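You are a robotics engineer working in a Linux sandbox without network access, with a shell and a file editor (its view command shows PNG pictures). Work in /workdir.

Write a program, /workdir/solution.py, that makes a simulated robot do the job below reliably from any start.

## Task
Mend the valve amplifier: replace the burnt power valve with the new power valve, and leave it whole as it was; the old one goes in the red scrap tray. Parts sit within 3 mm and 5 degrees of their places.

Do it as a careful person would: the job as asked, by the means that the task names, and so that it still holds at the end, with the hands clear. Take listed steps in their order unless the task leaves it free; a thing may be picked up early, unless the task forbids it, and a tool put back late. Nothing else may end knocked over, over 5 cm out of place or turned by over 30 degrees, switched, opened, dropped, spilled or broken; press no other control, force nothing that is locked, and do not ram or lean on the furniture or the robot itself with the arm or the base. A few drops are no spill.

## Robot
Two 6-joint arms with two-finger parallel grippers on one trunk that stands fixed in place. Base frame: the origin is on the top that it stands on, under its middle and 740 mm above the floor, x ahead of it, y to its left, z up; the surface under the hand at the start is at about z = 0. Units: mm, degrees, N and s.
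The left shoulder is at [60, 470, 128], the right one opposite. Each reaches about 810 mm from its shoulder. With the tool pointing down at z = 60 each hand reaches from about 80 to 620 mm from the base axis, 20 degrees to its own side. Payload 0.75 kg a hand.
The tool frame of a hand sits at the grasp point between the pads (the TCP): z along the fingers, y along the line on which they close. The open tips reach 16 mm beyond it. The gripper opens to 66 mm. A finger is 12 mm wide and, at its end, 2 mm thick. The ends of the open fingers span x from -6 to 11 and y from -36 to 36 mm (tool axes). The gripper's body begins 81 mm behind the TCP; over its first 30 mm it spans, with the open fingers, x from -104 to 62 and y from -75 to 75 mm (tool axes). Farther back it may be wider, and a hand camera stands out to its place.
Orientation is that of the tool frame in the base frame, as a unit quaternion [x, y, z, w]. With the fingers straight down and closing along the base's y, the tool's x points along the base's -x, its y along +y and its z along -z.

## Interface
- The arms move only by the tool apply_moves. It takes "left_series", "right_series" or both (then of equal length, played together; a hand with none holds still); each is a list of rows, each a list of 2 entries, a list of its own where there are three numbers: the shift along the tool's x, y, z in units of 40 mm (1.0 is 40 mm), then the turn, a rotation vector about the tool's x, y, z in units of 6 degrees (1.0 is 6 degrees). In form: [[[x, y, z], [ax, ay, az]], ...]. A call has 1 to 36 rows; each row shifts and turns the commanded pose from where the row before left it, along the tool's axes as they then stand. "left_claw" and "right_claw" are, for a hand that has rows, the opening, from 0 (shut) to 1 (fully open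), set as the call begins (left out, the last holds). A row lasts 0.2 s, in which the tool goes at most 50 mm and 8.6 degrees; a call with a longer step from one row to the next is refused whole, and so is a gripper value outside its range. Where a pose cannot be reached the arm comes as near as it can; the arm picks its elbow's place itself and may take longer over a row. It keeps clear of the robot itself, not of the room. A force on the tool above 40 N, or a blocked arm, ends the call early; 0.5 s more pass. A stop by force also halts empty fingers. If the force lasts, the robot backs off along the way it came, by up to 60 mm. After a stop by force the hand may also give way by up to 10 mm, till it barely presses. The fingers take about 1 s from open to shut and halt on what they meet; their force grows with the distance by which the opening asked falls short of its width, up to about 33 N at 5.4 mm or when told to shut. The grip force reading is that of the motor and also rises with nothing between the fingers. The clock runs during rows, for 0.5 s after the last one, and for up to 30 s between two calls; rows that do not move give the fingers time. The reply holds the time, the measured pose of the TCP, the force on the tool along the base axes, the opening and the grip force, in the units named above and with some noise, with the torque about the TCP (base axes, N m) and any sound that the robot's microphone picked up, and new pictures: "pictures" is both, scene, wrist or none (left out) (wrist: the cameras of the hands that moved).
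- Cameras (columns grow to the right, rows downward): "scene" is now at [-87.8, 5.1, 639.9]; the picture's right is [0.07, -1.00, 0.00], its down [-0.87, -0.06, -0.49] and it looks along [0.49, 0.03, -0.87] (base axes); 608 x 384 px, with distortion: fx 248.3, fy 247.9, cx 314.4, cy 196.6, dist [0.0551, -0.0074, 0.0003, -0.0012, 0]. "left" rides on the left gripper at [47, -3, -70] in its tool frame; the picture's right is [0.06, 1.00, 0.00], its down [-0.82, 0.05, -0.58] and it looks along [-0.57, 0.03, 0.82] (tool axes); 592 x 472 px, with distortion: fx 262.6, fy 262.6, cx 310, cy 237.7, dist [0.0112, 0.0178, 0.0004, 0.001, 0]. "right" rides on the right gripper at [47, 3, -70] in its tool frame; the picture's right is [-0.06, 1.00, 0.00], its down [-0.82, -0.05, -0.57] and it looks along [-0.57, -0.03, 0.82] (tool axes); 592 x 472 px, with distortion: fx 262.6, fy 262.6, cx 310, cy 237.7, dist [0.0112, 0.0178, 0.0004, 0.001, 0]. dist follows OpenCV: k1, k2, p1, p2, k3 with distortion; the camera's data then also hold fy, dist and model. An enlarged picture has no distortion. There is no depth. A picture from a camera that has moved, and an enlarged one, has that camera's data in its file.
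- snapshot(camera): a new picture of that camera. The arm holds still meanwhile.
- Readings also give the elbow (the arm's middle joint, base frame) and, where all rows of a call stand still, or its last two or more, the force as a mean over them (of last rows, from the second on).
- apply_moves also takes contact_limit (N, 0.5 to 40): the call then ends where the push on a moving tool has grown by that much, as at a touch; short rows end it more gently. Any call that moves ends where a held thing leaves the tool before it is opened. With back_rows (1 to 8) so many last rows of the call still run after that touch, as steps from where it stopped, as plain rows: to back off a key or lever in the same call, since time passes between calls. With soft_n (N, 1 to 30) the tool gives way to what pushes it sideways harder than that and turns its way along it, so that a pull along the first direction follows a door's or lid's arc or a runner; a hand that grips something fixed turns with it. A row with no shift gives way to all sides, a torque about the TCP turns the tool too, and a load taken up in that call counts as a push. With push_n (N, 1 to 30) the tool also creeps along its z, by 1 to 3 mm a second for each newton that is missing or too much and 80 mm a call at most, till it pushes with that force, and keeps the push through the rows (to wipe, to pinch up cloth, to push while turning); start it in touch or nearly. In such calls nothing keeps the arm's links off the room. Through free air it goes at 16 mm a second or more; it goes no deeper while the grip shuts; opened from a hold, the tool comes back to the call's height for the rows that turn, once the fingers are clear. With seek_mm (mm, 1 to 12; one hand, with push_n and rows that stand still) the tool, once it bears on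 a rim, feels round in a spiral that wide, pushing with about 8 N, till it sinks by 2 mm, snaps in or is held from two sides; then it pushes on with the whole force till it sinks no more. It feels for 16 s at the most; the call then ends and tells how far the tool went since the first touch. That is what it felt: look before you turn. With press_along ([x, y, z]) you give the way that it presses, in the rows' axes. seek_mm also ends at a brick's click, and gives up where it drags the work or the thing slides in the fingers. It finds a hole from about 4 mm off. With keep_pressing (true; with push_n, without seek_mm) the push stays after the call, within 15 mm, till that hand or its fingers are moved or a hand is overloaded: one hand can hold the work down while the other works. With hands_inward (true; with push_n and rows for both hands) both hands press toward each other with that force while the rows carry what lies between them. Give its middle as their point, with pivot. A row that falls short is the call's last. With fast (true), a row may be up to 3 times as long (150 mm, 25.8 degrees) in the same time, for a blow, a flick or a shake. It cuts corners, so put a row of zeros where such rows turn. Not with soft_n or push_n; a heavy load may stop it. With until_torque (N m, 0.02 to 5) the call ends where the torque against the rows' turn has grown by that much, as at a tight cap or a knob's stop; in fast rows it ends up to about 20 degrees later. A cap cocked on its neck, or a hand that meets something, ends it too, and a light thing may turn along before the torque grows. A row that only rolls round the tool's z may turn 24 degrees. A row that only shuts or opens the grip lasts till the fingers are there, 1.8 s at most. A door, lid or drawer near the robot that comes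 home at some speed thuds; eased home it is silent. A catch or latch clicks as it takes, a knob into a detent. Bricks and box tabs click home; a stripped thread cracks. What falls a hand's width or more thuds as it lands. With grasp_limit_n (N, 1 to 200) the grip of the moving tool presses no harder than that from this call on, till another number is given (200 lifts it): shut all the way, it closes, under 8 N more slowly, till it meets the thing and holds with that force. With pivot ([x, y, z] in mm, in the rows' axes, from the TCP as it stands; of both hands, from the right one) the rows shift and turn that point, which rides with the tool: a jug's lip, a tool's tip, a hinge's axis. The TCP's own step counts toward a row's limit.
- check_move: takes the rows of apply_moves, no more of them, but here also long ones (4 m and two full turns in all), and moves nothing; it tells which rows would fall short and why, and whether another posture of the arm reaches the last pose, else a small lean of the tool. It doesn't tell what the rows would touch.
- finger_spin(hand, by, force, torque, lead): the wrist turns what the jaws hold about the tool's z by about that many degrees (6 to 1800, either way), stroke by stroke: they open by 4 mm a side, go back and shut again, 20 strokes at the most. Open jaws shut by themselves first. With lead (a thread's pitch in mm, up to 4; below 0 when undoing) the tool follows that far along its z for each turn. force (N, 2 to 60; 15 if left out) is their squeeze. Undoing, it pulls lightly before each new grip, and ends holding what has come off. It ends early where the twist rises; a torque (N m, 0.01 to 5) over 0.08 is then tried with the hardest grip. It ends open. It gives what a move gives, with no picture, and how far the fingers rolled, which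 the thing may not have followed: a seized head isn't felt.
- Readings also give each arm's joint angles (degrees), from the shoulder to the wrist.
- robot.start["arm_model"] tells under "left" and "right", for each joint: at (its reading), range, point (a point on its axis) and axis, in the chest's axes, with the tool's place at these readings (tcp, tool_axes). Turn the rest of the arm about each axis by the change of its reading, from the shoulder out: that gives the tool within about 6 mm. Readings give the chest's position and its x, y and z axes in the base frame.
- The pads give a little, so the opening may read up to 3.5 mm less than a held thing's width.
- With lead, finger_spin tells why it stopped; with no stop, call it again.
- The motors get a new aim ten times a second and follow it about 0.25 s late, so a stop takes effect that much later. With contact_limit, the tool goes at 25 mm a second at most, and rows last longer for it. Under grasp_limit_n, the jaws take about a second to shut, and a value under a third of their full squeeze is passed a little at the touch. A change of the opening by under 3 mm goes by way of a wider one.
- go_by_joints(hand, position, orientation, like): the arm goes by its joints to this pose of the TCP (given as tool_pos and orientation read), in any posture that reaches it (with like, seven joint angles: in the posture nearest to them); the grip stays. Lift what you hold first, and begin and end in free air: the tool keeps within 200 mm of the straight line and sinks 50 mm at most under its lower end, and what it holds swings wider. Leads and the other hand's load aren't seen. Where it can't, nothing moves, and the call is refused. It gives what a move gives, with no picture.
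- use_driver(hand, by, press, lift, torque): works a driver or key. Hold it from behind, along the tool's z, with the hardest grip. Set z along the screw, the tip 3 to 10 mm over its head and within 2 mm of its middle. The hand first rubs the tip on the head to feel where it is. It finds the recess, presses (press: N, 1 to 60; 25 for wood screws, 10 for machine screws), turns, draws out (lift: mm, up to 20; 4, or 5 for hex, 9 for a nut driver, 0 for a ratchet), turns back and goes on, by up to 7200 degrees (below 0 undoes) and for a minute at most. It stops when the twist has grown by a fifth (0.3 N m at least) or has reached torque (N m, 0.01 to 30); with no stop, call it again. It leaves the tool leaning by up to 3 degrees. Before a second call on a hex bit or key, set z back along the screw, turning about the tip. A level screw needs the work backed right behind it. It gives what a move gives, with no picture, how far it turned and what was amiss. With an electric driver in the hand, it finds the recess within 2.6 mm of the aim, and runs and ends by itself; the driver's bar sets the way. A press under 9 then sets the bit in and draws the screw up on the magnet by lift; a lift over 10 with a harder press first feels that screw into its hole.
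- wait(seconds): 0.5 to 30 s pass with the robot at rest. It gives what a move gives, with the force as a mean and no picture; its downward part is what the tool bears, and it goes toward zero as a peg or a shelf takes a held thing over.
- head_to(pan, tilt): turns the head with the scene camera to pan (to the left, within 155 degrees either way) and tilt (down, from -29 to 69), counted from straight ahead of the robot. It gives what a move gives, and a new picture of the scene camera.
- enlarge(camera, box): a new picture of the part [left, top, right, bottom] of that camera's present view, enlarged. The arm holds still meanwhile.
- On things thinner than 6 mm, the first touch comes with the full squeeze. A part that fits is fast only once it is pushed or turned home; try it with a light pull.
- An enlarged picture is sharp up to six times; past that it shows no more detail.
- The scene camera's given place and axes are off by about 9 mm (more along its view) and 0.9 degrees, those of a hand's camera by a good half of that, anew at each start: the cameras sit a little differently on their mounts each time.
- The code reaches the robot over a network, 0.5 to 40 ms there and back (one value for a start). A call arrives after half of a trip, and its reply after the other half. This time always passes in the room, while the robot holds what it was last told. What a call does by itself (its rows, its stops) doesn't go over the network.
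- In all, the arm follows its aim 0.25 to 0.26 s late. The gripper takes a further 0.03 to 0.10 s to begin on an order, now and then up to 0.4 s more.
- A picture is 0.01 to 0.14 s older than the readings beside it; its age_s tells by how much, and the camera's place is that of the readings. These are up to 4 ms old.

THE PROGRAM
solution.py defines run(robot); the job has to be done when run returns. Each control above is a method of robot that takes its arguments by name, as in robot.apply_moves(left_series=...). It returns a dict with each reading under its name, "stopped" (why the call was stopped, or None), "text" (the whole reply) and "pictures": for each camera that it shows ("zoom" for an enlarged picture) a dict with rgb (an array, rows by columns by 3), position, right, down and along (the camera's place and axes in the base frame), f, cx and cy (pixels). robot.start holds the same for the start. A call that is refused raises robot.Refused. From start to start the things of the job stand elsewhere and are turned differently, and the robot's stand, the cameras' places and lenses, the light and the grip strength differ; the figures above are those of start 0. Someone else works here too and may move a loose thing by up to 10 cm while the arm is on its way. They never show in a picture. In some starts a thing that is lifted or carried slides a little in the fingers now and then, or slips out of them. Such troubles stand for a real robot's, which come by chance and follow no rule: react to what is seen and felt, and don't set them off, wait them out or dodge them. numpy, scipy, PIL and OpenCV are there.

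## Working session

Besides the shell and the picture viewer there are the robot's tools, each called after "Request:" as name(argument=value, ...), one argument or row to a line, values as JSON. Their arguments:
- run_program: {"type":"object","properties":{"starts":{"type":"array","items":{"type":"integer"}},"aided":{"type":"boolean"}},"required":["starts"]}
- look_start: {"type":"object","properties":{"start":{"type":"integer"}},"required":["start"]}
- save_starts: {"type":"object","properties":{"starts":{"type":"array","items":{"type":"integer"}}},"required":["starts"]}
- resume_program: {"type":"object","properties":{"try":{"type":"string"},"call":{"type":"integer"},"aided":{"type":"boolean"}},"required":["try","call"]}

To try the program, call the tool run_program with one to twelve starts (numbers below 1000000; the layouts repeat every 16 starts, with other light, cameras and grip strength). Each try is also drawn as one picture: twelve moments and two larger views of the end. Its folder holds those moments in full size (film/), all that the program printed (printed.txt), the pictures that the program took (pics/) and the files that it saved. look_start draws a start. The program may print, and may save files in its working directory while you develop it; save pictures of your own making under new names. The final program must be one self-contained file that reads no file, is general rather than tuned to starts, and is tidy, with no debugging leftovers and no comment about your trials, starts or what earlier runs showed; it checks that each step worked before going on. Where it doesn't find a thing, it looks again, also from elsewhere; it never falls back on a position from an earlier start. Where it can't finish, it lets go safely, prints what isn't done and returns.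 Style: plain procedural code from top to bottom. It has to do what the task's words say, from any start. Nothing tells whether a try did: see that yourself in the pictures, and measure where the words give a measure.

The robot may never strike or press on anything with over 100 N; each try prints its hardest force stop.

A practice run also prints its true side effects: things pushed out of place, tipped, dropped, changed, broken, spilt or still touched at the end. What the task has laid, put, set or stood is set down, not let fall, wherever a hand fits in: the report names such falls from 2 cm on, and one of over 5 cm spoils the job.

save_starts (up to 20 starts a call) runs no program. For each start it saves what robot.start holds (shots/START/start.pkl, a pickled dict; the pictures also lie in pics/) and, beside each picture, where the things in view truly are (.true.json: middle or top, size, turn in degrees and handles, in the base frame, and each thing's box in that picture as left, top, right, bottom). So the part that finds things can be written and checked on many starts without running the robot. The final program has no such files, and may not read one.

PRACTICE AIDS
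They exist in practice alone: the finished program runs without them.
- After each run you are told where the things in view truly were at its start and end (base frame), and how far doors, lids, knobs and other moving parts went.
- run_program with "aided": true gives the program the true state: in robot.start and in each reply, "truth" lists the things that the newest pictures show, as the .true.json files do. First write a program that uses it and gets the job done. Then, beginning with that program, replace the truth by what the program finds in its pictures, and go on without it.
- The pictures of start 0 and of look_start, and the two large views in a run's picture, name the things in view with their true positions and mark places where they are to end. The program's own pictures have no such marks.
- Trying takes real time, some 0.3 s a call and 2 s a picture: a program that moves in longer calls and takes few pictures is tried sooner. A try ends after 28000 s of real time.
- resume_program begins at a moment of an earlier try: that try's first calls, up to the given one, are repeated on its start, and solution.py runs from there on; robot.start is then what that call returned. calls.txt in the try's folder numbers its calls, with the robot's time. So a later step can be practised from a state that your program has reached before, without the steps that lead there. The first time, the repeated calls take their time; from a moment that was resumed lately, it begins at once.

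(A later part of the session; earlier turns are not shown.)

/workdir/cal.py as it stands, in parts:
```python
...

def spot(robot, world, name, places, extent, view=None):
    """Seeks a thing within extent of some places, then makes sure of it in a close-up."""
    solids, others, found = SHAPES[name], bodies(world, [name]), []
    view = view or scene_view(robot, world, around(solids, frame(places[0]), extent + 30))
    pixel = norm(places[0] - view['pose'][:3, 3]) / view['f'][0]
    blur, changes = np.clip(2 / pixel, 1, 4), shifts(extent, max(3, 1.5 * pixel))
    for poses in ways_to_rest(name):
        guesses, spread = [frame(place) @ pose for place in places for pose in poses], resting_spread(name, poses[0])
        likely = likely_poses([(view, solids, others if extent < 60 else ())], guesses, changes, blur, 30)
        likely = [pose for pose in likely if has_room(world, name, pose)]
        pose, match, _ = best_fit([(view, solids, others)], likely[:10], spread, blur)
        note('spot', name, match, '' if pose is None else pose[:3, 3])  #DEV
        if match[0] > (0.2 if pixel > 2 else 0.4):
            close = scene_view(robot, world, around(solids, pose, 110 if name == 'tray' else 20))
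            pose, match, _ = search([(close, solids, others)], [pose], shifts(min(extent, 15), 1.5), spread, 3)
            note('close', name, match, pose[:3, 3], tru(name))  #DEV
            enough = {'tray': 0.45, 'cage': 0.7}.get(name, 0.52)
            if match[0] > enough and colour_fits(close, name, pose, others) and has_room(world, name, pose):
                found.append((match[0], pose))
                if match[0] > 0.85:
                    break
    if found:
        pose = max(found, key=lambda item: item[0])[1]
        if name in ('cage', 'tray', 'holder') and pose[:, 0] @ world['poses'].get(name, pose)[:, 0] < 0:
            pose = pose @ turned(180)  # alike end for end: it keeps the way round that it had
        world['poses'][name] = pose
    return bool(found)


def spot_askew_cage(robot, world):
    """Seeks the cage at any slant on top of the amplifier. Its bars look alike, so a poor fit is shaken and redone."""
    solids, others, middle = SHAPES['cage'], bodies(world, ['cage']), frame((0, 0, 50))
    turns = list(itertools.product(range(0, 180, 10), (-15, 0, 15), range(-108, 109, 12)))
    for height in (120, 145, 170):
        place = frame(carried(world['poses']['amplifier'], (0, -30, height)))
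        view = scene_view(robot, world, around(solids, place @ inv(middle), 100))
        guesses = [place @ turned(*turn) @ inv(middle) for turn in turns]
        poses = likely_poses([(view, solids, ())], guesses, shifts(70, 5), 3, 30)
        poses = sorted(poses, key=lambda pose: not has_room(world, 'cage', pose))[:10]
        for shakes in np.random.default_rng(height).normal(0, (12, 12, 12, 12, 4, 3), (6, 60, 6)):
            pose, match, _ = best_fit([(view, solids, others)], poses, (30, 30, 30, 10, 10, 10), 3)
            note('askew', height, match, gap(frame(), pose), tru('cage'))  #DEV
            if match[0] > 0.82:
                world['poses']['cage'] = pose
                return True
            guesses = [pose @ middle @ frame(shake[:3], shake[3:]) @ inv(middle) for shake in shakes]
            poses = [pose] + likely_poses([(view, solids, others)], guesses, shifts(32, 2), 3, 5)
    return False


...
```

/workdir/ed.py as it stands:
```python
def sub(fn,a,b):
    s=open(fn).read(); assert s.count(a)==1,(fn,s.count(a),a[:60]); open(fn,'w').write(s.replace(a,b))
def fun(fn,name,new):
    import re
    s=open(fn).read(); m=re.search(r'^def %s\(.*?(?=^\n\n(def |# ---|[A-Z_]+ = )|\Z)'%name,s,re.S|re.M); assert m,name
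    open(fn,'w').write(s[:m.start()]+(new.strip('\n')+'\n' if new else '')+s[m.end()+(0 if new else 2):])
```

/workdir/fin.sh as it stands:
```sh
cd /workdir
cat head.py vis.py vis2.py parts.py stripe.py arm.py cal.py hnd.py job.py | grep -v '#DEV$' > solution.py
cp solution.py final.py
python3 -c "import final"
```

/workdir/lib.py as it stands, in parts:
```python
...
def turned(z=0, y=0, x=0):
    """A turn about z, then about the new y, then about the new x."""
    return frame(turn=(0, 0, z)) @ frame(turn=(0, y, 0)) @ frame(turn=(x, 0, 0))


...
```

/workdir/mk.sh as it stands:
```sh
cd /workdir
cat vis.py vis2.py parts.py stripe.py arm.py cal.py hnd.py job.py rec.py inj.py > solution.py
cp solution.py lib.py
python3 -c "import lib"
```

```bash
cd /workdir; cat job.py
```

```text
# ---------------------------------------------------------------- getting ready

def new_hand(robot, side):
    model, chest = robot.start['arm_model'][side], np.array(robot.start['chest position'])
    hand = {'side': side, 'model': model, 'chest': chest, 'shoulder': chest + model['point'][1], 'load': None,
            'first tool': frame(model['tcp'], Rotation.from_matrix(np.transpose(model['tool_axes'])).as_matrix()),
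            'fault': np.zeros(15), 'fixes': []}
    take_reading(hand, robot.start, lost=True)
    hand['mount'] = inv(tool_pose(hand)) @ camera_pose(robot.start['pictures'][side])
    return hand


def check_cameras(robot, world):
    """Finds how each hand's camera sits from where it sees the fingers, against other ground if need be."""
    offsets = np.array([frame(shift, np.eye(3)) for shift in itertools.product(range(-20, 21, 2), repeat=3)])
    for hand in world['hands']:
        for place in ((370, 230), (300, 330), (420, 130)):
            park(robot, world, place)
            sightings = []
            for opening in (24, 66):
                grip(robot, hand, opening)
                sightings.append((dict(hand_view(robot, hand), pose=hand['mount']), hand['fingers'], ()))
            fingers, _, _ = search(sightings, [frame()], offsets, (5, 5, 5, 0.02, 0.02, 0.02), 5)
            fingers, match, _ = fit(sightings, fingers, (5, 5, 5, 0.4, 0.4, 0.4), (4, 3, 2, 2))
            note('mount', match, gap(frame(), fingers))  #DEV
            if match.mean() > 0.6:
                hand['mount'] = inv(fingers) @ hand['mount']
                break
        else:
            raise RuntimeError(f"the {hand['side']} hand's camera does not show its fingers")


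def find_amplifier(robot, world):
    """Finds the amplifier and, since it stands level on the table, corrects the scene camera's pose by it."""
    for pan in (0, 20, -20):
        guesses = [frame((260, 6 * pan, 0), (0, 0, a)) for a in range(0, 360, 6)]
        pose, match, _ = search([(look_around(robot, world, pan), WHOLE, ())], guesses, shifts(180, 6),
                                (30, 30, 10, 0.5, 0.5, 10), 1.5)
        view = scene_view(robot, world, around(WHOLE, pose, 8))
        pose, match, _ = fit([(view, WHOLE, ())], pose, (30, 30, 30, 3, 3, 10))
        if match[0] > 0.7:
            break
        park(robot, world)
    else:
        raise RuntimeError('the amplifier is nowhere to be seen')
    place = pose[:3, 3] - 0.7 * pose[2, 3] * view['pose'][:3, 2] / view['pose'][2, 2]
    level = frame(place * (1, 1, 0), (0, 0, heading(pose[:, 0])))
    correction = inv(view['pose']) @ level @ inv(pose) @ view['pose']
    world['head fault'] = world['head fault'] @ correction
    world['overview']['pose'] = world['overview']['pose'] @ correction
    world['poses'].update({name: level @ SEATS[name] for name in AS_FOUND})
    note('amp', match, gap(frame(), pose), gap(frame(), level), tru('amplifier'))  #DEV


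def check_arms(robot, world):
    """Learns each arm's faults from looks at the amplifier in different postures."""
    middle = carried(world['poses']['amplifier'], (0, -20, 260))
    for hand in world['hands']:
        outward = unit((middle - hand['shoulder']) * (1, 1, 0))
        for back, lean, roll in ((90, 0, 0), (20, 15, 70), (20, 15, -70), (60, 10, -35), (60, 10, 35)):
            poses = [frame(middle - (back + 2 * more) * outward) @ turned(heading(outward), 180 - lean - more)
                     @ turned(roll) for more in range(0, 45, 5)]
            pose = next((pose for pose in poses if reaches(world, hand, [pose], laden_skin(hand), room=35)), None)
            if len(hand['fixes']) < 3 and pose is not None:
                travel(robot, world, hand, pose)
                take_bearings(robot, world, hand, WHOLE, AS_FOUND, 4.5 if hand['fixes'] else 9)
        park(robot, world)
        note(hand['fault'])  #DEV
        if len(hand['fixes']) < 3:
            raise RuntimeError(f"the {hand['side']} hand's camera does not show the amplifier")
    world['poses']['trunk'] = frame(np.mean([hand['fault'][6:9] for hand in world['hands']], 0))


def find_loose_things(robot, world):
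    for name in ('tray', 'holder', 'new valve'):
        find(robot, world, name)
    world['bare places'] = bare_places(robot, world, seat_of(world, 'cage'), ('tray', 'holder', 'new valve'))


# ---------------------------------------------------------------- the job

def cage_grasps(pose):
    """Grasps of the cage's handle: across it, or by its ends, which also serves when the cage lies on its side."""
    across = [grasp(99, azimuth, lean) for lean in (0, 10, -10, 20, -20, 35, -35) for azimuth in (0, 180)]
    ends = [grasp(104, np.copysign(90, pose[2, 1] * lean), lean) for lean in (50, -50, 35, -35, 65, -65, 76, -76)]
    return [(pose, tool) for tool in (across + ends if stands(pose) else ends)]


def side_grasps(pose, leans):
    """Grasps of a valve with the wrist toward its -x, the side that is up when it lies."""
    heights, spins = ([64], range(0, 360, 15)) if stands(pose) else ([64, 77], [0, 15, -15])
    return [(pose @ turned(spin), grasp(height, 180 * (lean > 0), lean))
            for height in heights for lean in leans for spin in spins]


def laid_down(place, slopes=(14, 22, 30)):
    """Poses in which a valve lies nearly level around a place, with its base on the ground."""
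    return [place @ turned(turn) @ frame((-45, 0, 16 - 0.3 * slope), (0, 90 - slope, 0))
            for slope in slopes for turn in (0, 180, 30, -30, 150, -150, 60, -60, 120, -120)]


def free_places(world, name):
    """The bare places near which nothing else has been put since."""
    others = np.array([pose[:3, 3] for other, pose in world['poses'].items() if other != name])
    places = [place for place in world['bare places'] if norm(others - place[:3, 3], axis=1).min() > 160]
    if not places:
        raise RuntimeError('there is no bare place on the table')
    return places


def stand_cage_aside(robot, world):
    """Stands the cage on bare table, however it rests now."""
    places = [place @ turned(turn) for place in free_places(world, 'cage') for turn in (0, 180)]
    hand = hand_with(world, 'cage') or pick(robot, world, 'cage', cage_grasps(world['poses']['cage']), places)
    place = carry(robot, world, hand, places)
    check_hold(robot, world, hand)
    set_down(robot, world, hand, place)
    park(robot, world)
    find(robot, world, 'cage')
    if not stands(world['poses']['cage']) or world['poses']['cage'][2, 3] > ON_CHASSIS:
        raise RuntimeError('the cage does not stand on the table')


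def take_cage_off(robot, world):
    if not hand_with(world, 'cage') and not is_seated(robot, world, 'cage'):
        find(robot, world, 'cage')
    stand_cage_aside(robot, world)


def is_scrapped(robot, world):
    park(robot, world)
    for name in ('tray', 'burnt valve'):
        find(robot, world, name)
    middle = carried(inv(world['poses']['tray']) @ world['poses']['burnt valve'], (0, 0, 48))
    return np.all(abs(middle) < (66, 51, 30))


def scrap_burnt_valve(robot, world):
    name, poses = 'burnt valve', world['poses']
    hand = hand_with(world, name)
    find(robot, world, 'tray')
    if not hand:
        if not is_seated(robot, world, name) and is_scrapped(robot, world):
            return
        leans = (40, -40, 30, -30) if stands(poses[name]) else (75, -75, 90, -90, 60, -60, 105, -105)
        hand = pick(robot, world, name, side_grasps(poses[name], leans), laid_down(raised(poses['tray'], 4), [14]))
    carry(robot, world, hand, laid_down(raised(poses['tray'], 4)))
    if not spot(robot, world, 'tray', [poses['tray'][:3, 3]], 20):
        check_place(robot, world, hand, 'tray')
    check_hold(robot, world, hand)
    set_down(robot, world, hand, carry(robot, world, hand, laid_down(raised(poses['tray'], 4))))
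    if not is_scrapped(robot, world):
        raise RuntimeError('the burnt valve does not lie in the tray')


def stand_up_new_valve(robot, world):
    """Stands the new valve in the wooden holder, where it can be seen all round and taken from above."""
    name, poses = 'new valve', world['poses']
    find(robot, world, 'holder')
    goals = [poses['holder'] @ frame((0, 0, 9), (0, 0, spin)) for spin in range(0, 360, 15)]
    options = side_grasps(poses[name], (55, 62, 70, -45, -55, 80, 90))
    hand = hand_with(world, name) or pick(robot, world, name, options, goals)
    goals.sort(key=lambda goal: norm(posture(hand, goal @ inv(hand['hold'])) - hand['angles']))
    goal = carry(robot, world, hand, goals)
    check_hold(robot, world, hand)
    line_up(robot, world, hand, goal, 25)
    check_place(robot, world, hand, 'holder')
    goal = frame(carried(poses['holder'], (0, 0, 9)), goal[:3, :3])
    line_up(robot, world, hand, goal, 19)
    if lower(robot, hand, goal, -4)[0] > 7:
        raise RuntimeError('the new valve does not go into the holder')
    let_go(robot, world, hand)
    park(robot, world)
    find(robot, world, name)
    if not stands(poses[name]):
        raise RuntimeError('the new valve does not stand in the holder')


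def read_stripe(robot, world):
    """Finds which way the standing new valve's stripe faces, looking from other sides if need be."""
    name, poses = 'new valve', world['poses']
    view = scene_view(robot, world, around(SHAPES[name], poses[name], 10))
    poses[name] = by_its_stripe(world, poses[name], [(view, None, bodies(world, [name]))])
    hand = nearest_hands(world, poses[name])[0]
    away = heading(poses[name][:3, 3] - view['pose'][:3, 3])
    for azimuth in away + np.array([0, 70, -70, 35, -35, 110, -110, 145, -145, 180]):
        if world['stripe'] > CLEAR_STRIPE:
            return
        posts = [frame(poses[name][:3, 3]) @ turned(azimuth) @ frame((out, 0, 0)) @ grasp(125, 0, lean)
                 for out in (30, 60) for lean in (0, 15, -15, 30)]
        post = next((post for post in posts if reaches(world, hand, [post], laden_skin(hand), room=15)), None)
        if post is not None:
            grip(robot, hand, 50)
            travel(robot, world, hand, post)
            sighting = (check_place(robot, world, hand, name), None, bodies(world, [name], hand))
            poses[name] = by_its_stripe(world, poses[name], [sighting])


def fit_new_valve(robot, world):
    """Plugs the new valve in with its stripe toward the arrow on the chassis, so that the spigot's key fits."""
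    name, poses, seat = 'new valve', world['poses'], seat_of(world, 'new valve')
    world['stripe'] = 0
    if not hand_with(world, name):
        find(robot, world, name)
    if hand_with(world, name) or not stands(poses[name]):
        stand_up_new_valve(robot, world)
    read_stripe(robot, world)
    options = [(poses[name], grasp(64, aside - 90, lean))
               for asides in ((45, -45, 20, -20, 0, 65, -65), (90, -90, 135, -135, 180))
               for lean in (0, 12, -12, 24, -24) for aside in asides]
    hand = pick(robot, world, name, options, [seat])
    carry(robot, world, hand, [seat])
    check_hold(robot, world, hand)
    if world['stripe'] < CLEAR_STRIPE:
        raise RuntimeError("the new valve's stripe does not show")
    if norm(gap(seat, pose_of(world, name))[3:]) > 15:
        carry(robot, world, hand, [seat])
    plug_in(robot, world, hand, 14)


def put_cage_back(robot, world):
    hand, poses, seat = hand_with(world, 'cage'), world['poses'], seat_of(world, 'cage')
    if not hand:
        find(robot, world, 'cage')
        if not stands(poses['cage']):
            stand_cage_aside(robot, world)
        hand = pick(robot, world, 'cage', cage_grasps(poses['cage']), [seat])
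    carry(robot, world, hand, [seat])
    check_hold(robot, world, hand)
    glide(robot, hand, raised(seat, headroom('cage', seat) - 6) @ inv(hand['hold']))
    plug_in(robot, world, hand, 10)


def check_amplifier(robot, world):
    """Follows the amplifier, and what is on it, if it no longer stands where it stood."""
    poses, solids = world['poses'], SHAPES['amplifier']
    before, others = poses['amplifier'], bodies(world, ['amplifier'])
    view = scene_view(robot, world, around(solids, before, 8))
    pose, match, _ = fit([(view, solids, others)], before, resting_spread('amplifier', before))
    note('amp again', match, gap(before, pose))  #DEV
    if match[0] < 0.5 or norm(gap(before, pose)) > 2:
        spot(robot, world, 'amplifier', [before[:3, 3]], 110)
    if norm(gap(before, poses['amplifier'])) > 2:
        for name in [name for name in poses if poses[name][2, 3] > ON_CHASSIS]:
            poses[name] = poses['amplifier'] @ inv(before) @ poses[name]
        for hand in world['hands']:
            del hand['fixes'][3:]
            learn(hand)


def recover(robot, world):
    """Lets things come to rest, takes a load back over where it came from and parks the empty hands."""
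    reply = robot.wait(seconds=3)
    for hand in world['hands']:
        take_reading(hand, reply, lost=True)
        name = hand['load']
        if has_lost_load(hand):
            world['poses'][name], hand['load'] = pose_of(world, name), None
        rise_clear(robot, world, hand)
        if hand['load'] and first_goal(world, hand, name, inv(hand['hold']), [world['poses'][name]], 2) is not None:
            carry(robot, world, hand, [world['poses'][name]])
    park(robot, world)
    look_around(robot, world)
    note([tru(n) for n in ('cage', 'burnt valve', 'new valve', 'tray', 'holder')])  #DEV
    if 'amplifier' in world['poses']:
        check_amplifier(robot, world)


def clear_hands(robot, world):
    """Puts whatever is still held down on bare table and takes the hands away."""
    for hand in world['hands']:
        name = hand['load']
        if name:
            places = free_places(world, name)
            goals = places if name == 'cage' else [goal for place in places[:40] for goal in laid_down(place, (14, 40))]
            set_down(robot, world, hand, carry(robot, world, hand, goals + [world['poses'][name]]))
    park(robot, world)


def attempt(robot, world, title, step):
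    """Does a step, taking it up again after any trouble. Tells whether it got done."""
    for tries in range(5):
        try:
            if tries:
                recover(robot, world)
            step(robot, world)
            return True
        except (RuntimeError, robot.Refused) as trouble:
            print(f'Trouble while trying to {title}: {trouble}')
            note('TROUBLE', trouble)  #DEV
    return False


STEPS = [("check the hands' cameras", check_cameras), ('find the amplifier', find_amplifier),
         ('check the arms', check_arms), ('find the loose things', find_loose_things),
         ('take the cage off', take_cage_off), ('put the burnt valve in the tray', scrap_burnt_valve),
         ('plug in the new valve', fit_new_valve), ('put the cage back', put_cage_back)]


def run(robot):
    world = {'hands': [new_hand(robot, side) for side in ('left', 'right')], 'poses': {'trunk': frame()},
             'head fault': frame(), 'stripe': 0}
    for index, (title, step) in enumerate(STEPS):
        note('=====', title, _tm.process_time()); _pk.dump(world, open(f'world{_N[0]}.pkl', 'wb'))  #DEV
        if not attempt(robot, world, title, step):
            attempt(robot, world, 'clear the hands', clear_hands)
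            print('Not done:', ', '.join(title for title, _ in STEPS[index:]))
            return
```

```bash
cd /workdir; python3 - <<'E'
from ed import *
sub('cal.py',"""        pose = max(found, key=lambda item: item[0])[1]
        if name in ('cage', 'tray', 'holder') and pose[:, 0] @ world['poses'].get(name, pose)[:, 0] < 0:
            pose = pose @ turned(180)  # alike end for end: it keeps the way round that it had
        world['poses'][name] = pose
""","""        remember(world, name, max(found, key=lambda item: item[0])[1])
""")
sub('cal.py',"""                world['poses']['cage'] = pose
                return True
""","""                remember(world, 'cage', pose)
                return True
""")
sub('cal.py','''def spot(robot, world, name, places''','''def remember(world, name, pose):
    """Keeps the pose in which a thing was seen; one that is alike end for end stays the way round that it was."""
    if name in ('cage', 'tray', 'holder') and pose[:, 0] @ world['poses'].get(name, pose)[:, 0] < 0:
        pose = pose @ turned(180)
    world['poses'][name] = pose


def spot(robot, world, name, places''')
E
sh mk.sh; ls runs | tail -12; cat lg.sh; for s in 49 45; do grep -n "TROUBLE\|=====\|choose\|width" runs/019_start$s/printed.txt | cut -c1-200; done
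```

```text
017_start45
017_start46
017_start47
017_start48
017_start49
018_start45
018_start49
019_start0
019_start2
019_start3
019_start45
019_start49
#!/bin/sh
# lg.sh run from to [exclude]
awk -v a=$2 -v b=$3 '$1>=a && $1<=b' runs/$1/out.txt | grep -Ev "${4:-settle|colour}" | sed -E 's/([0-9]\.[0-9])[0-9]+/\1/g; s/\. / /g; s/-0 /0 /g' | tr -s ' ' | cut -c1-200
```

```bash
cd /workdir; for s in 49 45; do echo == $s; grep -n "TROUBLE\|=====\|choose\|width" runs/019_start$s/out.txt | tr -s ' ' | cut -c1-180; done
```

```text
== 49
1:0 ===== check the hands' cameras 0.52
6:10 ===== find the amplifier 1.46
8:12 ===== check the arms 5.89
26:27 ===== find the loose things 12.27
36:34 ===== take the cage off 31.41
38:35 choose left 12 [7]
46:46 width 11.9 ('T', [194, -45, 118], -71, 0)
50:49 TROUBLE the cage slipped out of the fingers
58:58 choose right 12 [0]
66:68 width 43.5 ('T', [226, -25, 145], -51, 50)
68:71 TROUBLE the cage slipped out of the fingers
76:80 choose right 12 [0]
84:92 width 43.6 ('T', [233, -20, 145], -55, 50)
93:106 ===== put the cage back 118.65
96:108 choose right 12 [0]
104:118 width 11.9 ('T', [311, -488, 56], 109, 0)
== 45
1:0 ===== check the hands' cameras 0.53
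6:10 ===== find the amplifier 1.46
8:12 ===== check the arms 6.17
26:27 ===== find the loose things 12.48
37:34 ===== take the cage off 43.48
39:35 choose left 12 [3]
47:44 width 12.0 ('T', [232, -2, 118], -112, 0)
51:47 TROUBLE the cage slipped out of the fingers
59:57 choose left 12 [0]
67:67 width 11.7 ('T', [245, 66, 122], -101, 10)
76:80 ===== put the cage back 93.11
79:82 choose left 12 [3]
87:93 width 11.8 ('T', [394, 229, 56], -7, 0)
89:94 TROUBLE the cage slipped out of the fingers
95:102 choose left 12 [3]
103:114 width 11.9 ('T', [392, 230, 56], -7, 0)
```

```bash
cd /workdir; sh lg.sh 019_start45 82 114 'settle|colour'; grep -n "" runs/019_start45/calls.txt | sed -n 92,98p | cut -c1-250
```

```text
82 close cage [1.] [411.9 229.1 -0.2 ] ('T', [394, 229, 56], -7, 0)
82 choose left 12 [3]
84 travel left [411.2 229.0 149.0] [ 34 17 83 5 88 -154.] [0 0 0] [ 0.1 -2.0 -3.2]
85 fix [0.6] [ 5.8 2.3 3.8 0.2 0.2 -0.2] [9.6 3.3]
85 check cage [0.9] [-1.5 0.5 -0.0 -0.2 -0.0 0.0] ('T', [394, 229, 56], -7, 0)
91 fix [0.6] [ 4.2 4.2 0.2 -0.4 0.5 0.3] [12.8 3.7]
91 check cage [0.9] [-0.2 -0.0 0.0 -0.0 -0.0 -0.0] ('T', [394, 229, 56], -7, 0)
93 width 11.8 ('T', [394, 229, 56], -7, 0)
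94 ! apply_moves stopped in row 11 (left hand): the held thing left the tool; the commanded pose is now the measured one ['stopped in row 11 (left hand): the held thing left the tool; the commanded po
94 TROUBLE the cage slipped out of the fingers
98 travel left [330 400 290.] [ 16 -18 97 1 100 16.] [2 0 0] [-0.4 0.5 2.2]
99 [('T', [393, 231, 56], -7, 0), ('T', [232, -2, 98], -112, 0), ('T', [33, -83, 46], -165, 0), ('T', [167, 257, 15], -90, 0), ('T', [159, -289, 12], -81, 0)]
100 amp again [0.9] [-0.1 0.1 0.0 0.0 0.0 0.0]
101 spot cage [1.] [410 230.4 -0.0]
102 close cage [1.] [410.1 230.3 -0.1] ('T', [393, 231, 56], -7, 0)
102 choose left 12 [3]
104 travel left [409.3 230.2 149.0] [ 34 17 84 5 87 -154.] [0 0 0] [-0.8 -1.7 -3.6]
105 fix [0.7] [ 4.4 4.2 1.0 -0.4 0.4 0.3] [10.6 3.4]
105 check cage [0.9] [-1.8 0.7 0 -0.2 -0.0 0.0] ('T', [393, 231, 56], -7, 0)
111 fix [0.6] [ 4.3 4.2 0.1 -0.4 0.5 0.3] [12.5 3.6]
111 check cage [0.9] [-0.0 -0.4 -0.0 -0.1 0.0 -0.0] ('T', [393, 231, 56], -7, 0)
114 width 11.9 ('T', [392, 230, 56], -7, 0)
92:92 278.2 s apply_moves
93:93 279.0 s apply_moves
94:94 281.6 s apply_moves
95:95 283.3 s apply_moves
96:96 286.3 s apply_moves
97:97 289.8 s wait
98:98 292.7 s apply_moves
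```

```bash
cd /workdir; cat > inj.py <<'E'
INJECT={0:[('drop','cage',1,3,.15),('skip',)],
 1:[('drop','cage',1,3,.25),('skip',)],
 13:[('drop','cage',1,3,.2),('skip',)]}
E
sh mk.sh
```

```text
(no output)
```

Request:
run_program(
  starts=[0,49,45],
  aided=true,
)

```text
start 0: the program ran to its end; ended at 294 s after 115 calls; force stops 0; side effects: none; picture: runs/020_start0/film.png
truly, at the start (base frame, mm): grey valve amplifier middle [237.0, 24.0, 67.0], turned -70.0 degrees; red driver valve middle [174.0, 65.0, 90.0], turned -70.0 degrees; new power valve middle [211.0, -300.0, 46.0], turned 166.0 degrees; brown rectifier valve middle [216.0, -47.0, 94.0], turned -70.0 degrees; black valve cage middle [195.0, 9.0, 118.0], turned -70.0 degrees; burnt power valve middle [195.0, 9.0, 98.0], turned -70.0 degrees; red scrap tray top [210.0, 296.0, 4.0], turned -90.0 degrees; wooden valve holder middle [178.0, -212.0, 12.0], turned -97.0 degrees; red scrap tray middle [210.0, 296.0, 15.0], turned -90.0 degrees
truly, at the end (base frame, mm): grey valve amplifier middle [237.0, 24.0, 67.0], turned -70.0 degrees; red driver valve middle [174.0, 65.0, 90.0], turned -70.0 degrees; new power valve middle [211.0, -300.0, 46.0], turned 166.0 degrees; brown rectifier valve middle [216.0, -47.0, 94.0], turned -70.0 degrees; black valve cage middle [195.0, 9.0, 118.0], turned -70.0 degrees; burnt power valve middle [195.0, 9.0, 98.0], turned -70.0 degrees; red scrap tray top [210.0, 296.0, 4.0], turned -90.0 degrees; red t-shirt middle [512.0, -373.0, 44.0], its own corners (two of the hem, then the upper outer ends) [[418.0, -380.0, 3.0], [522.0, -354.0, 2.0], [431.0, -501.0, 12.0], [443.0, -313.0, 1.0]], the middle of its top edge [622.0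, -405.0, 5.0], 12% lying open; red scrap tray middle [210.0, 296.0, 15.0], turned -90.0 degrees; blue polishing cloth middle [472.0, 488.0, 1.0], its own corners [[344.0, 619.0, 2.0], [340.0, 370.0, 1.0], [592.0, 362.0, 1.0], [596.0, 612.0, 1.0]], 100% lying open; wooden valve holder middle [178.0, -212.0, 12.0], turned -97.0 degrees
Trouble while trying to take the cage off: the cage slipped out of the fingers

start 49: the program ran to its end; ended at 525 s after 190 calls; force stops 0; side effects: none; picture: runs/020_start49/film.png
truly, at the start (base frame, mm): grey valve amplifier middle [237.0, -30.0, 67.0], turned -71.0 degrees; red driver valve middle [175.0, 12.0, 90.0], turned -71.0 degrees; new power valve middle [49.0, -248.0, 46.0], turned -151.0 degrees; brown rectifier valve middle [214.0, -102.0, 94.0], turned -71.0 degrees; black valve cage middle [194.0, -45.0, 118.0], turned -71.0 degrees; burnt power valve middle [194.0, -45.0, 98.0], turned -71.0 degrees; red scrap tray top [129.0, 244.0, 4.0], turned -100.0 degrees; wooden valve holder middle [169.0, -290.0, 12.0], turned -62.0 degrees; blue polishing cloth middle [472.0, 438.0, 1.0], its own corners [[344.0, 569.0, 2.0], [339.0, 320.0, 1.0], [592.0, 312.0, 1.0], [596.0, 562.0, 1.0]], 100% lying open; red t-shirt middle [512.0, -423.0, 44.0], its own corners (two of the hem, then the upper outer ends) [[418.0, -430.0, 3.0], [522.0, -404.0, 2.0], [431.0, -551.0, 12.0], [443.0, -363.0, 1.0]], the middle of its top edge [622.0, -455.0, 5.0], 12% lying open; red scrap tray middle [129.0, 244.0, 15.0], turned -100.0 degrees
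truly, at the end (base frame, mm): grey valve amplifier middle [237.0, -30.0, 67.0], turned -71.0 degrees; red driver valve middle [175.0, 12.0, 90.0], turned -71.0 degrees; new power valve middle [49.0, -248.0, 46.0], turned -151.0 degrees; brown rectifier valve middle [214.0, -102.0, 94.0], turned -71.0 degrees; black valve cage middle [194.0, -45.0, 118.0], turned -71.0 degrees; burnt power valve middle [194.0, -45.0, 98.0], turned -71.0 degrees; red scrap tray top [129.0, 244.0, 4.0], turned -100.0 degrees; blue polishing cloth middle [472.0, 438.0, 1.0], its own corners [[344.0, 569.0, 2.0], [339.0, 320.0, 1.0], [592.0, 312.0, 1.0], [596.0, 562.0, 1.0]], 100% lying open; red t-shirt middle [512.0, -423.0, 44.0], its own corners (two of the hem, then the upper outer ends) [[418.0, -430.0, 3.0], [522.0, -404.0, 2.0], [431.0, -551.0, 12.0], [443.0, -363.0, 1.0]], the middle of its top edge [622.0, -455.0, 5.0], 12% lying open; wooden valve holder middle [169.0, -290.0, 12.0], turned -62.0 degrees; red scrap tray middle [129.0, 244.0, 15.0], turned -100.0 degrees
Trouble while trying to take the cage off: the left arm stopped short (left the tool)
Trouble while trying to take the cage off: the left arm stopped short (stopped in row 8 (left hand): the held thing left the tool; the commanded pose is now the measured one)
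Trouble while trying to put the cage back: the cage slipped out of the fingers
Trouble while trying to put the cage back: the cage slipped out of the fingers

start 45: the program ran to its end; ended at 388 s after 134 calls; force stops 0; side effects: none; picture: runs/020_start45/film.png
truly, at the start (base frame, mm): grey valve amplifier middle [273.0, -19.0, 67.0], turned -112.0 degrees; red driver valve middle [255.0, 54.0, 90.0], turned -112.0 degrees; new power valve middle [33.0, -83.0, 46.0], turned -165.0 degrees; brown rectifier valve middle [209.0, -57.0, 94.0], turned -112.0 degrees; black valve cage middle [232.0, -2.0, 118.0], turned -112.0 degrees; burnt power valve middle [232.0, -2.0, 98.0], turned -112.0 degrees; red scrap tray top [167.0, 257.0, 4.0], turned -90.0 degrees; red scrap tray middle [167.0, 257.0, 15.0], turned -90.0 degrees; red t-shirt middle [512.0, -422.0, 44.0], its own corners (two of the hem, then the upper outer ends) [[418.0, -430.0, 3.0], [522.0, -404.0, 2.0], [431.0, -551.0, 12.0], [443.0, -363.0, 1.0]], the middle of its top edge [622.0, -454.0, 5.0], 12% lying open; wooden valve holder middle [159.0, -289.0, 12.0], turned -81.0 degrees
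truly, at the end (base frame, mm): grey valve amplifier middle [273.0, -19.0, 67.0], turned -112.0 degrees; red driver valve middle [255.0, 54.0, 90.0], turned -112.0 degrees; new power valve middle [33.0, -83.0, 46.0], turned -165.0 degrees; brown rectifier valve middle [209.0, -57.0, 94.0], turned -112.0 degrees; black valve cage middle [232.0, -2.0, 118.0], turned -112.0 degrees; burnt power valve middle [232.0, -2.0, 98.0], turned -112.0 degrees; red scrap tray top [167.0, 257.0, 4.0], turned -90.0 degrees; red t-shirt middle [512.0, -422.0, 44.0], its own corners (two of the hem, then the upper outer ends) [[418.0, -430.0, 3.0], [522.0, -404.0, 2.0], [431.0, -551.0, 12.0], [443.0, -363.0, 1.0]], the middle of its top edge [622.0, -454.0, 5.0], 12% lying open; wooden valve holder middle [159.0, -289.0, 12.0], turned -81.0 degrees; blue polishing cloth middle [472.0, 438.0, 1.0], its own corners [[344.0, 569.0, 2.0], [339.0, 320.0, 1.0], [592.0, 313.0, 1.0], [596.0, 562.0, 1.0]], 100% lying open; red scrap tray middle [167.0, 257.0, 15.0], turned -90.0 degrees
Trouble while trying to take the cage off: the cage slipped out of the fingers
```

```bash
cd /workdir; sh lg.sh 020_start49 44 190 'settle|colour|fix|spot|travel|check'; cat rec.py
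```

```text
50 width 11.6 ('T', [194, -45, 118], -71, 0)
51 ! apply_moves None ['heard: pop']
52 INJECTED DROP
53 ! apply_moves left the tool []
53 TROUBLE the left arm stopped short (left the tool)
54 ! wait None ['heard: snap']
55 ! apply_moves None ['heard: pop']
57 ! apply_moves stopped in row 8 (left hand): the held thing left the tool; the commanded pose is now the measured one ['stopped in row 8 (left hand): the held thing left the tool; the commanded pose
57 TROUBLE the left arm stopped short (stopped in row 8 (left hand): the held thing left the tool; the commanded pose is now the measured one)
62 [('T', [226, 1, 155], -64, 51), ('T', [194, -45, 98], -71, 0), ('T', [49, -248, 46], -151, 0), ('T', [129, 244, 15], -100, 0), ('T', [169, -290, 12], -62, 0)]
63 amp again [0.9] [-0.1 0.0 0.0 -0.0 0.0 0 ]
64 seated cage [0.1] [ 0.0 -0.3 13.8 0.8 0.8 0.8 ] ('T', [226, 1, 155], -64, 51)
66 askew 120 [0.5] [200.1 -52.1 111.4 17.1 53.7 90.8] ('T', [226, 1, 155], -64, 51)
66 askew 120 [0.6] [192.1 -24.3 102.6 16.8 53.9 90.2] ('T', [226, 1, 155], -64, 51)
66 askew 120 [0.6] [187.3 -23.0 108.4 26.1 63.6 84.4] ('T', [226, 1, 155], -64, 51)
66 askew 120 [0.6] [187.5 -23.1 108.1 26.1 63.6 84.4] ('T', [226, 1, 155], -64, 51)
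66 askew 120 [0.6] [187.4 -23.0 108.3 26.3 63.9 84.3] ('T', [226, 1, 155], -64, 51)
66 askew 120 [0.6] [212.9 -28.8 75.5 26.6 65.9 87.4] ('T', [226, 1, 155], -64, 51)
67 askew 145 [0.9] [183.1 -31.6 118.8 26.6 52.7 104.7] ('T', [226, 1, 155], -64, 51)
67 choose left 12 [0]
78 width 43.4 ('T', [226, 1, 155], -64, 51)
83 hold cage [1 0.9] -0.0 [-2.4 0.0 3.7 0.1 -2.5 0.1] [367.6 217.3 37.0] 3.1 ('T', [373, 226, 93], -11, 3)
84 lower 10 [-3.3 0.3 7.1 0.3 0.4 -0.2] -3.7
85 lower -4 [-2.2 -0.0 -0.2 0.1 0.1 -0.1] 2.5
91 close cage [1.] [368.4 209.3 -0.3 ] ('T', [373, 222, 56], -11, 0)
91 ===== put the cage back 135.9
93 close cage [1.] [368.4 209.3 -0.3 ] ('T', [373, 222, 56], -11, 0)
93 choose left 12 [7]
100 width 11.8 ('T', [373, 222, 56], -11, 0)
103 ! apply_moves stopped in row 12 (left hand): the held thing left the tool; the commanded pose is now the measured one ['heard: thud', 'stopped in row 12 (left hand): the held thing left the tool; 
103 TROUBLE the cage slipped out of the fingers
108 [('T', [401, 188, 28], -6, 90), ('T', [194, -45, 98], -71, 0), ('T', [49, -248, 46], -151, 0), ('T', [129, 244, 15], -100, 0), ('T', [169, -290, 12], -62, 0)]
109 amp again [0.9] [-0.1 0.0 0.0 -0.0 0.0 0.0]
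111 close cage [0.9] [389.7 119.4 27.6] ('T', [401, 188, 28], -6, 90)
111 choose left 12 [0]
125 width 43.6 ('T', [401, 187, 28], -6, 90)
128 ! apply_moves stopped in row 8 (left hand): the held thing left the tool; the commanded pose is now the measured one ['stopped in row 8 (left hand): the held thing left the tool; the commanded pos
128 TROUBLE the cage slipped out of the fingers
133 [('T', [414, 206, 28], 1, 90), ('T', [194, -45, 98], -71, 0), ('T', [49, -248, 46], -151, 0), ('T', [129, 244, 15], -100, 0), ('T', [169, -290, 12], -62, 0)]
134 amp again [0.9] [-0.1 0.0 0.0 -0.0 0.0 0 ]
136 close cage [0.9] [409.8 137.1 27.6] ('T', [414, 206, 28], 1, 90)
136 choose left 12 [0]
146 width 43.8 ('T', [414, 205, 28], 1, 90)
151 hold cage [0.9 0.9] -0.8 [ 4.4 0.4 7.9 0.0 -1.3 0.3] [368.3 213.2 28.7] 1.3 ('T', [373, 224, 85], -11, 1)
152 lower 10 [-0.5 0.6 8.2 0.1 0.2 -0.0] -3.3
153 lower -4 [-1.4 0.4 -0.4 0.1 -0.0 -0.0] 3.5
159 close cage [1.] [369.0 209.8 -0.3 ] ('T', [373, 222, 56], -11, 0)
159 choose left 12 [7]
167 width 11.9 ('T', [373, 223, 56], -11, 0)
172 hold cage [0.9 0.9 ] -0.0 [ 0.5 0.0 -0.1 -0.0 0.0 0.2] [186.3 -55.8 162.2] 0.3 ('T', [192, -45, 218], -71, 0)
178 hold cage [0.9 0.7] -0.0 [ 0.4 0.1 -0.5 -0.0 0.1 -0.2 ] [188.6 -55.5 77.4] 0.0 ('T', [196, -44, 133], -71, 0)
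179 lower 0 [-0.3 0.2 1.6 -0.1 0.0 0.0] -4.2
180 ! apply_moves None ['heard: snap']
180 lower -6 [-0.6 -0.8 0.5 -0.4 -0.0 -0.0] 2.5
183 hold cage [0.9 0.9] -0.0 [ 0.1 0.4 -0.3 -0.2 0.3 0.1] [187.8 -56.2 62.4] 0.1 ('T', [194, -45, 118], -71, 0)
188 seated cage [0.9] [-0.0 -0.0 -0.0 0 -0.0 0 ] ('T', [194, -45, 118], -71, 0)


# DEV recorder
import pickle as _pk, time as _tm
class _Rec:
    def __init__(s,robot):
        s.r=robot; s.Refused=robot.Refused; s.start=robot.start; s.n=0; s.put('start',{},robot.start)
    def put(s,n,k,o):
        o=dict(o)
        if o.get('pictures'): o['pictures']={c:dict(p,rgb=cv2.imencode('.png',p['rgb'])[1]) for c,p in o['pictures'].items()}
        with open('log.pkl','ab') as f: _pk.dump((n,k,o),f)
    def __getattr__(s,n):
        def f(**k):
            o=_inject(s.r,n,k); s.n+=1; _N[0]=s.n
            if o.get('truth'): TRUTH.update({('tray' if 'tray' in t['name'] else t['name'].split()[0]):t for t in o['truth'] if 'centre' in t and 'size' in t})
            s.put(n,k,o)
            odd=[l for l in o.get('text','').split('\n') if n not in('enlarge','snapshot') and not l.startswith(('time_s','left_','right_','chest','head pan','left joints allow','right joints allow'))]
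            if odd or o.get('stopped'): note('  !',n,o.get('stopped'),odd)
            return o
        return f
_N=[0];TRUTH={}
def note(*a):
    with np.printoptions(precision=2,suppress=True,linewidth=250), open('out.txt','a') as f:
        print(_N[0],*[round(float(x),2) if isinstance(x,(float,np.floating)) else x for x in a],file=f)
def tru(k): 
    t=TRUTH.get({'amplifier':'grey','cage':'black','holder':'wooden'}.get(k,k.split()[0])); return ('T',[int(c) for c in t['centre']],int(t['yaw']),t['tilt']) if t else ''
def _hook(n):
    g=globals()[n]
    def f(robot,world,*a,**k):
        w=dict(world,overview=dict(world['overview'],rgb=np.broadcast_to(np.uint8(0),(384,608,0))),**{'bare places':world.get('bare places',[])[:30]})
        with open('states.log','ab') as o: _pk.dump((n,_N[0],w,a),o)
        return g(robot,world,*a,**k)
    globals()[n]=f
for _n in ('check_hold','check_place','is_seated','find'): _hook(_n)
_AMPS=[(237,24),(237,-30),(238,-41),(207,-16),(208,-29),(166,-5),(206,-16),(256,-116),(264,-23),(236,-8),(255,-69),(281,-34),(255,8),(273,-19),(225,-24),(277,-22)]
_J={'todo':[],'picks':{},'arm':None}
def _inject(r,n,k):
    a=_J['arm']
    if a and n=='apply_moves' and a['side']+'_series' in k and len(k[a['side']+'_series'])>3:
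        a['n']-=1
        if a['n']==0:
            _J['arm']=None; sd=a['side']; rows=k[sd+'_series'][:-4]; z=[[[0,0,0],[0,0,0]]]; m=max(1,int(len(rows)*a['f']))
            r.apply_moves(**{sd+'_series':rows[:m]})
            r.apply_moves(**{sd+'_series':(rows[m:]+z*3)[:3],sd+'_claw':a['w']})
            note('INJECTED DROP')
            return dict(r.apply_moves(**{sd+'_series':z*4,sd+'_claw':0}),stopped='left the tool')
    return getattr(r,n)(**k)
_take_hold,_choose=take_hold,choose
def take_hold(robot,world,name,*a):
    hand=_take_hold(robot,world,name,*a); _J['picks'][name]=_J['picks'].get(name,0)+1
    for t in _J['todo']:
        if t[:3]==('drop',name,_J['picks'][name]): _J['arm']=dict(side=hand['side'],n=t[3],f=t[4],w=(hand['width']+8)/66)
    return hand
def choose(world,name,*a):
    out=_choose(world,name,*a)
    for t in list(_J['todo']):
        if t[:3]==('move',name,_J['picks'].get(name,0)+1):
            _J['todo'].remove(t); world['poses'][t[3]]=nudged(world['poses'][t[3]],np.array([*t[4],0,0,0,15.])); note('INJECTED MOVE')
    return out
_run=run
def run(robot):
    amp=[t['centre'] for t in robot.start.get('truth') or [] if t['name'].startswith('grey valve amp') and 'centre' in t]
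    if amp: _J['todo']=list(INJECT.get(int(np.argmin(norm(np.array(_AMPS)-amp[0][:2],axis=1))),[]))
    if ('skip',) in _J['todo']: del STEPS[5:7]
    if ('stop',) in _J['todo']: del STEPS[6:]
    return _run(_Rec(robot))
```

```bash
cd /workdir; python3 - <<'E'
from ed import *
sub('job.py',"for tries in range(5):","for tries in range(7):")
E
sh fin.sh; awk 'length>120{print FILENAME": "FNR}' solution.py; grep -n "note(\|tru(\|DEV\|open(\|truth" solution.py; python3 -m pyflakes solution.py 2>&1 | head; python3 - <<'E'
import ast,re
s=open('/workdir/solution.py').read()
t=ast.parse(s)
names=[n.name for n in t.body if isinstance(n,ast.FunctionDef)]
for n in t.body:
    if isinstance(n,ast.Assign):
        names+=[x.id for x in ast.walk(n.targets[0]) if isinstance(x,ast.Name)]
print([n for n in names if len(re.findall(r'\b'+n+r'\b',s))<2], len(s.split('\n')))
for f in t.body:
    if isinstance(f,ast.FunctionDef):
        used={x.id for x in ast.walk(f) if isinstance(x,ast.Name) and isinstance(x.ctx,ast.Load)}
        st={x.id for x in ast.walk(f) if isinstance(x,ast.Name) and isinstance(x.ctx,ast.Store)}|{a.arg for a in f.args.args}
        if st-used-{'_'}: print(f.name, st-used)
E
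```

```text
python3.13: No module named pyflakes
['run'] 1369
```

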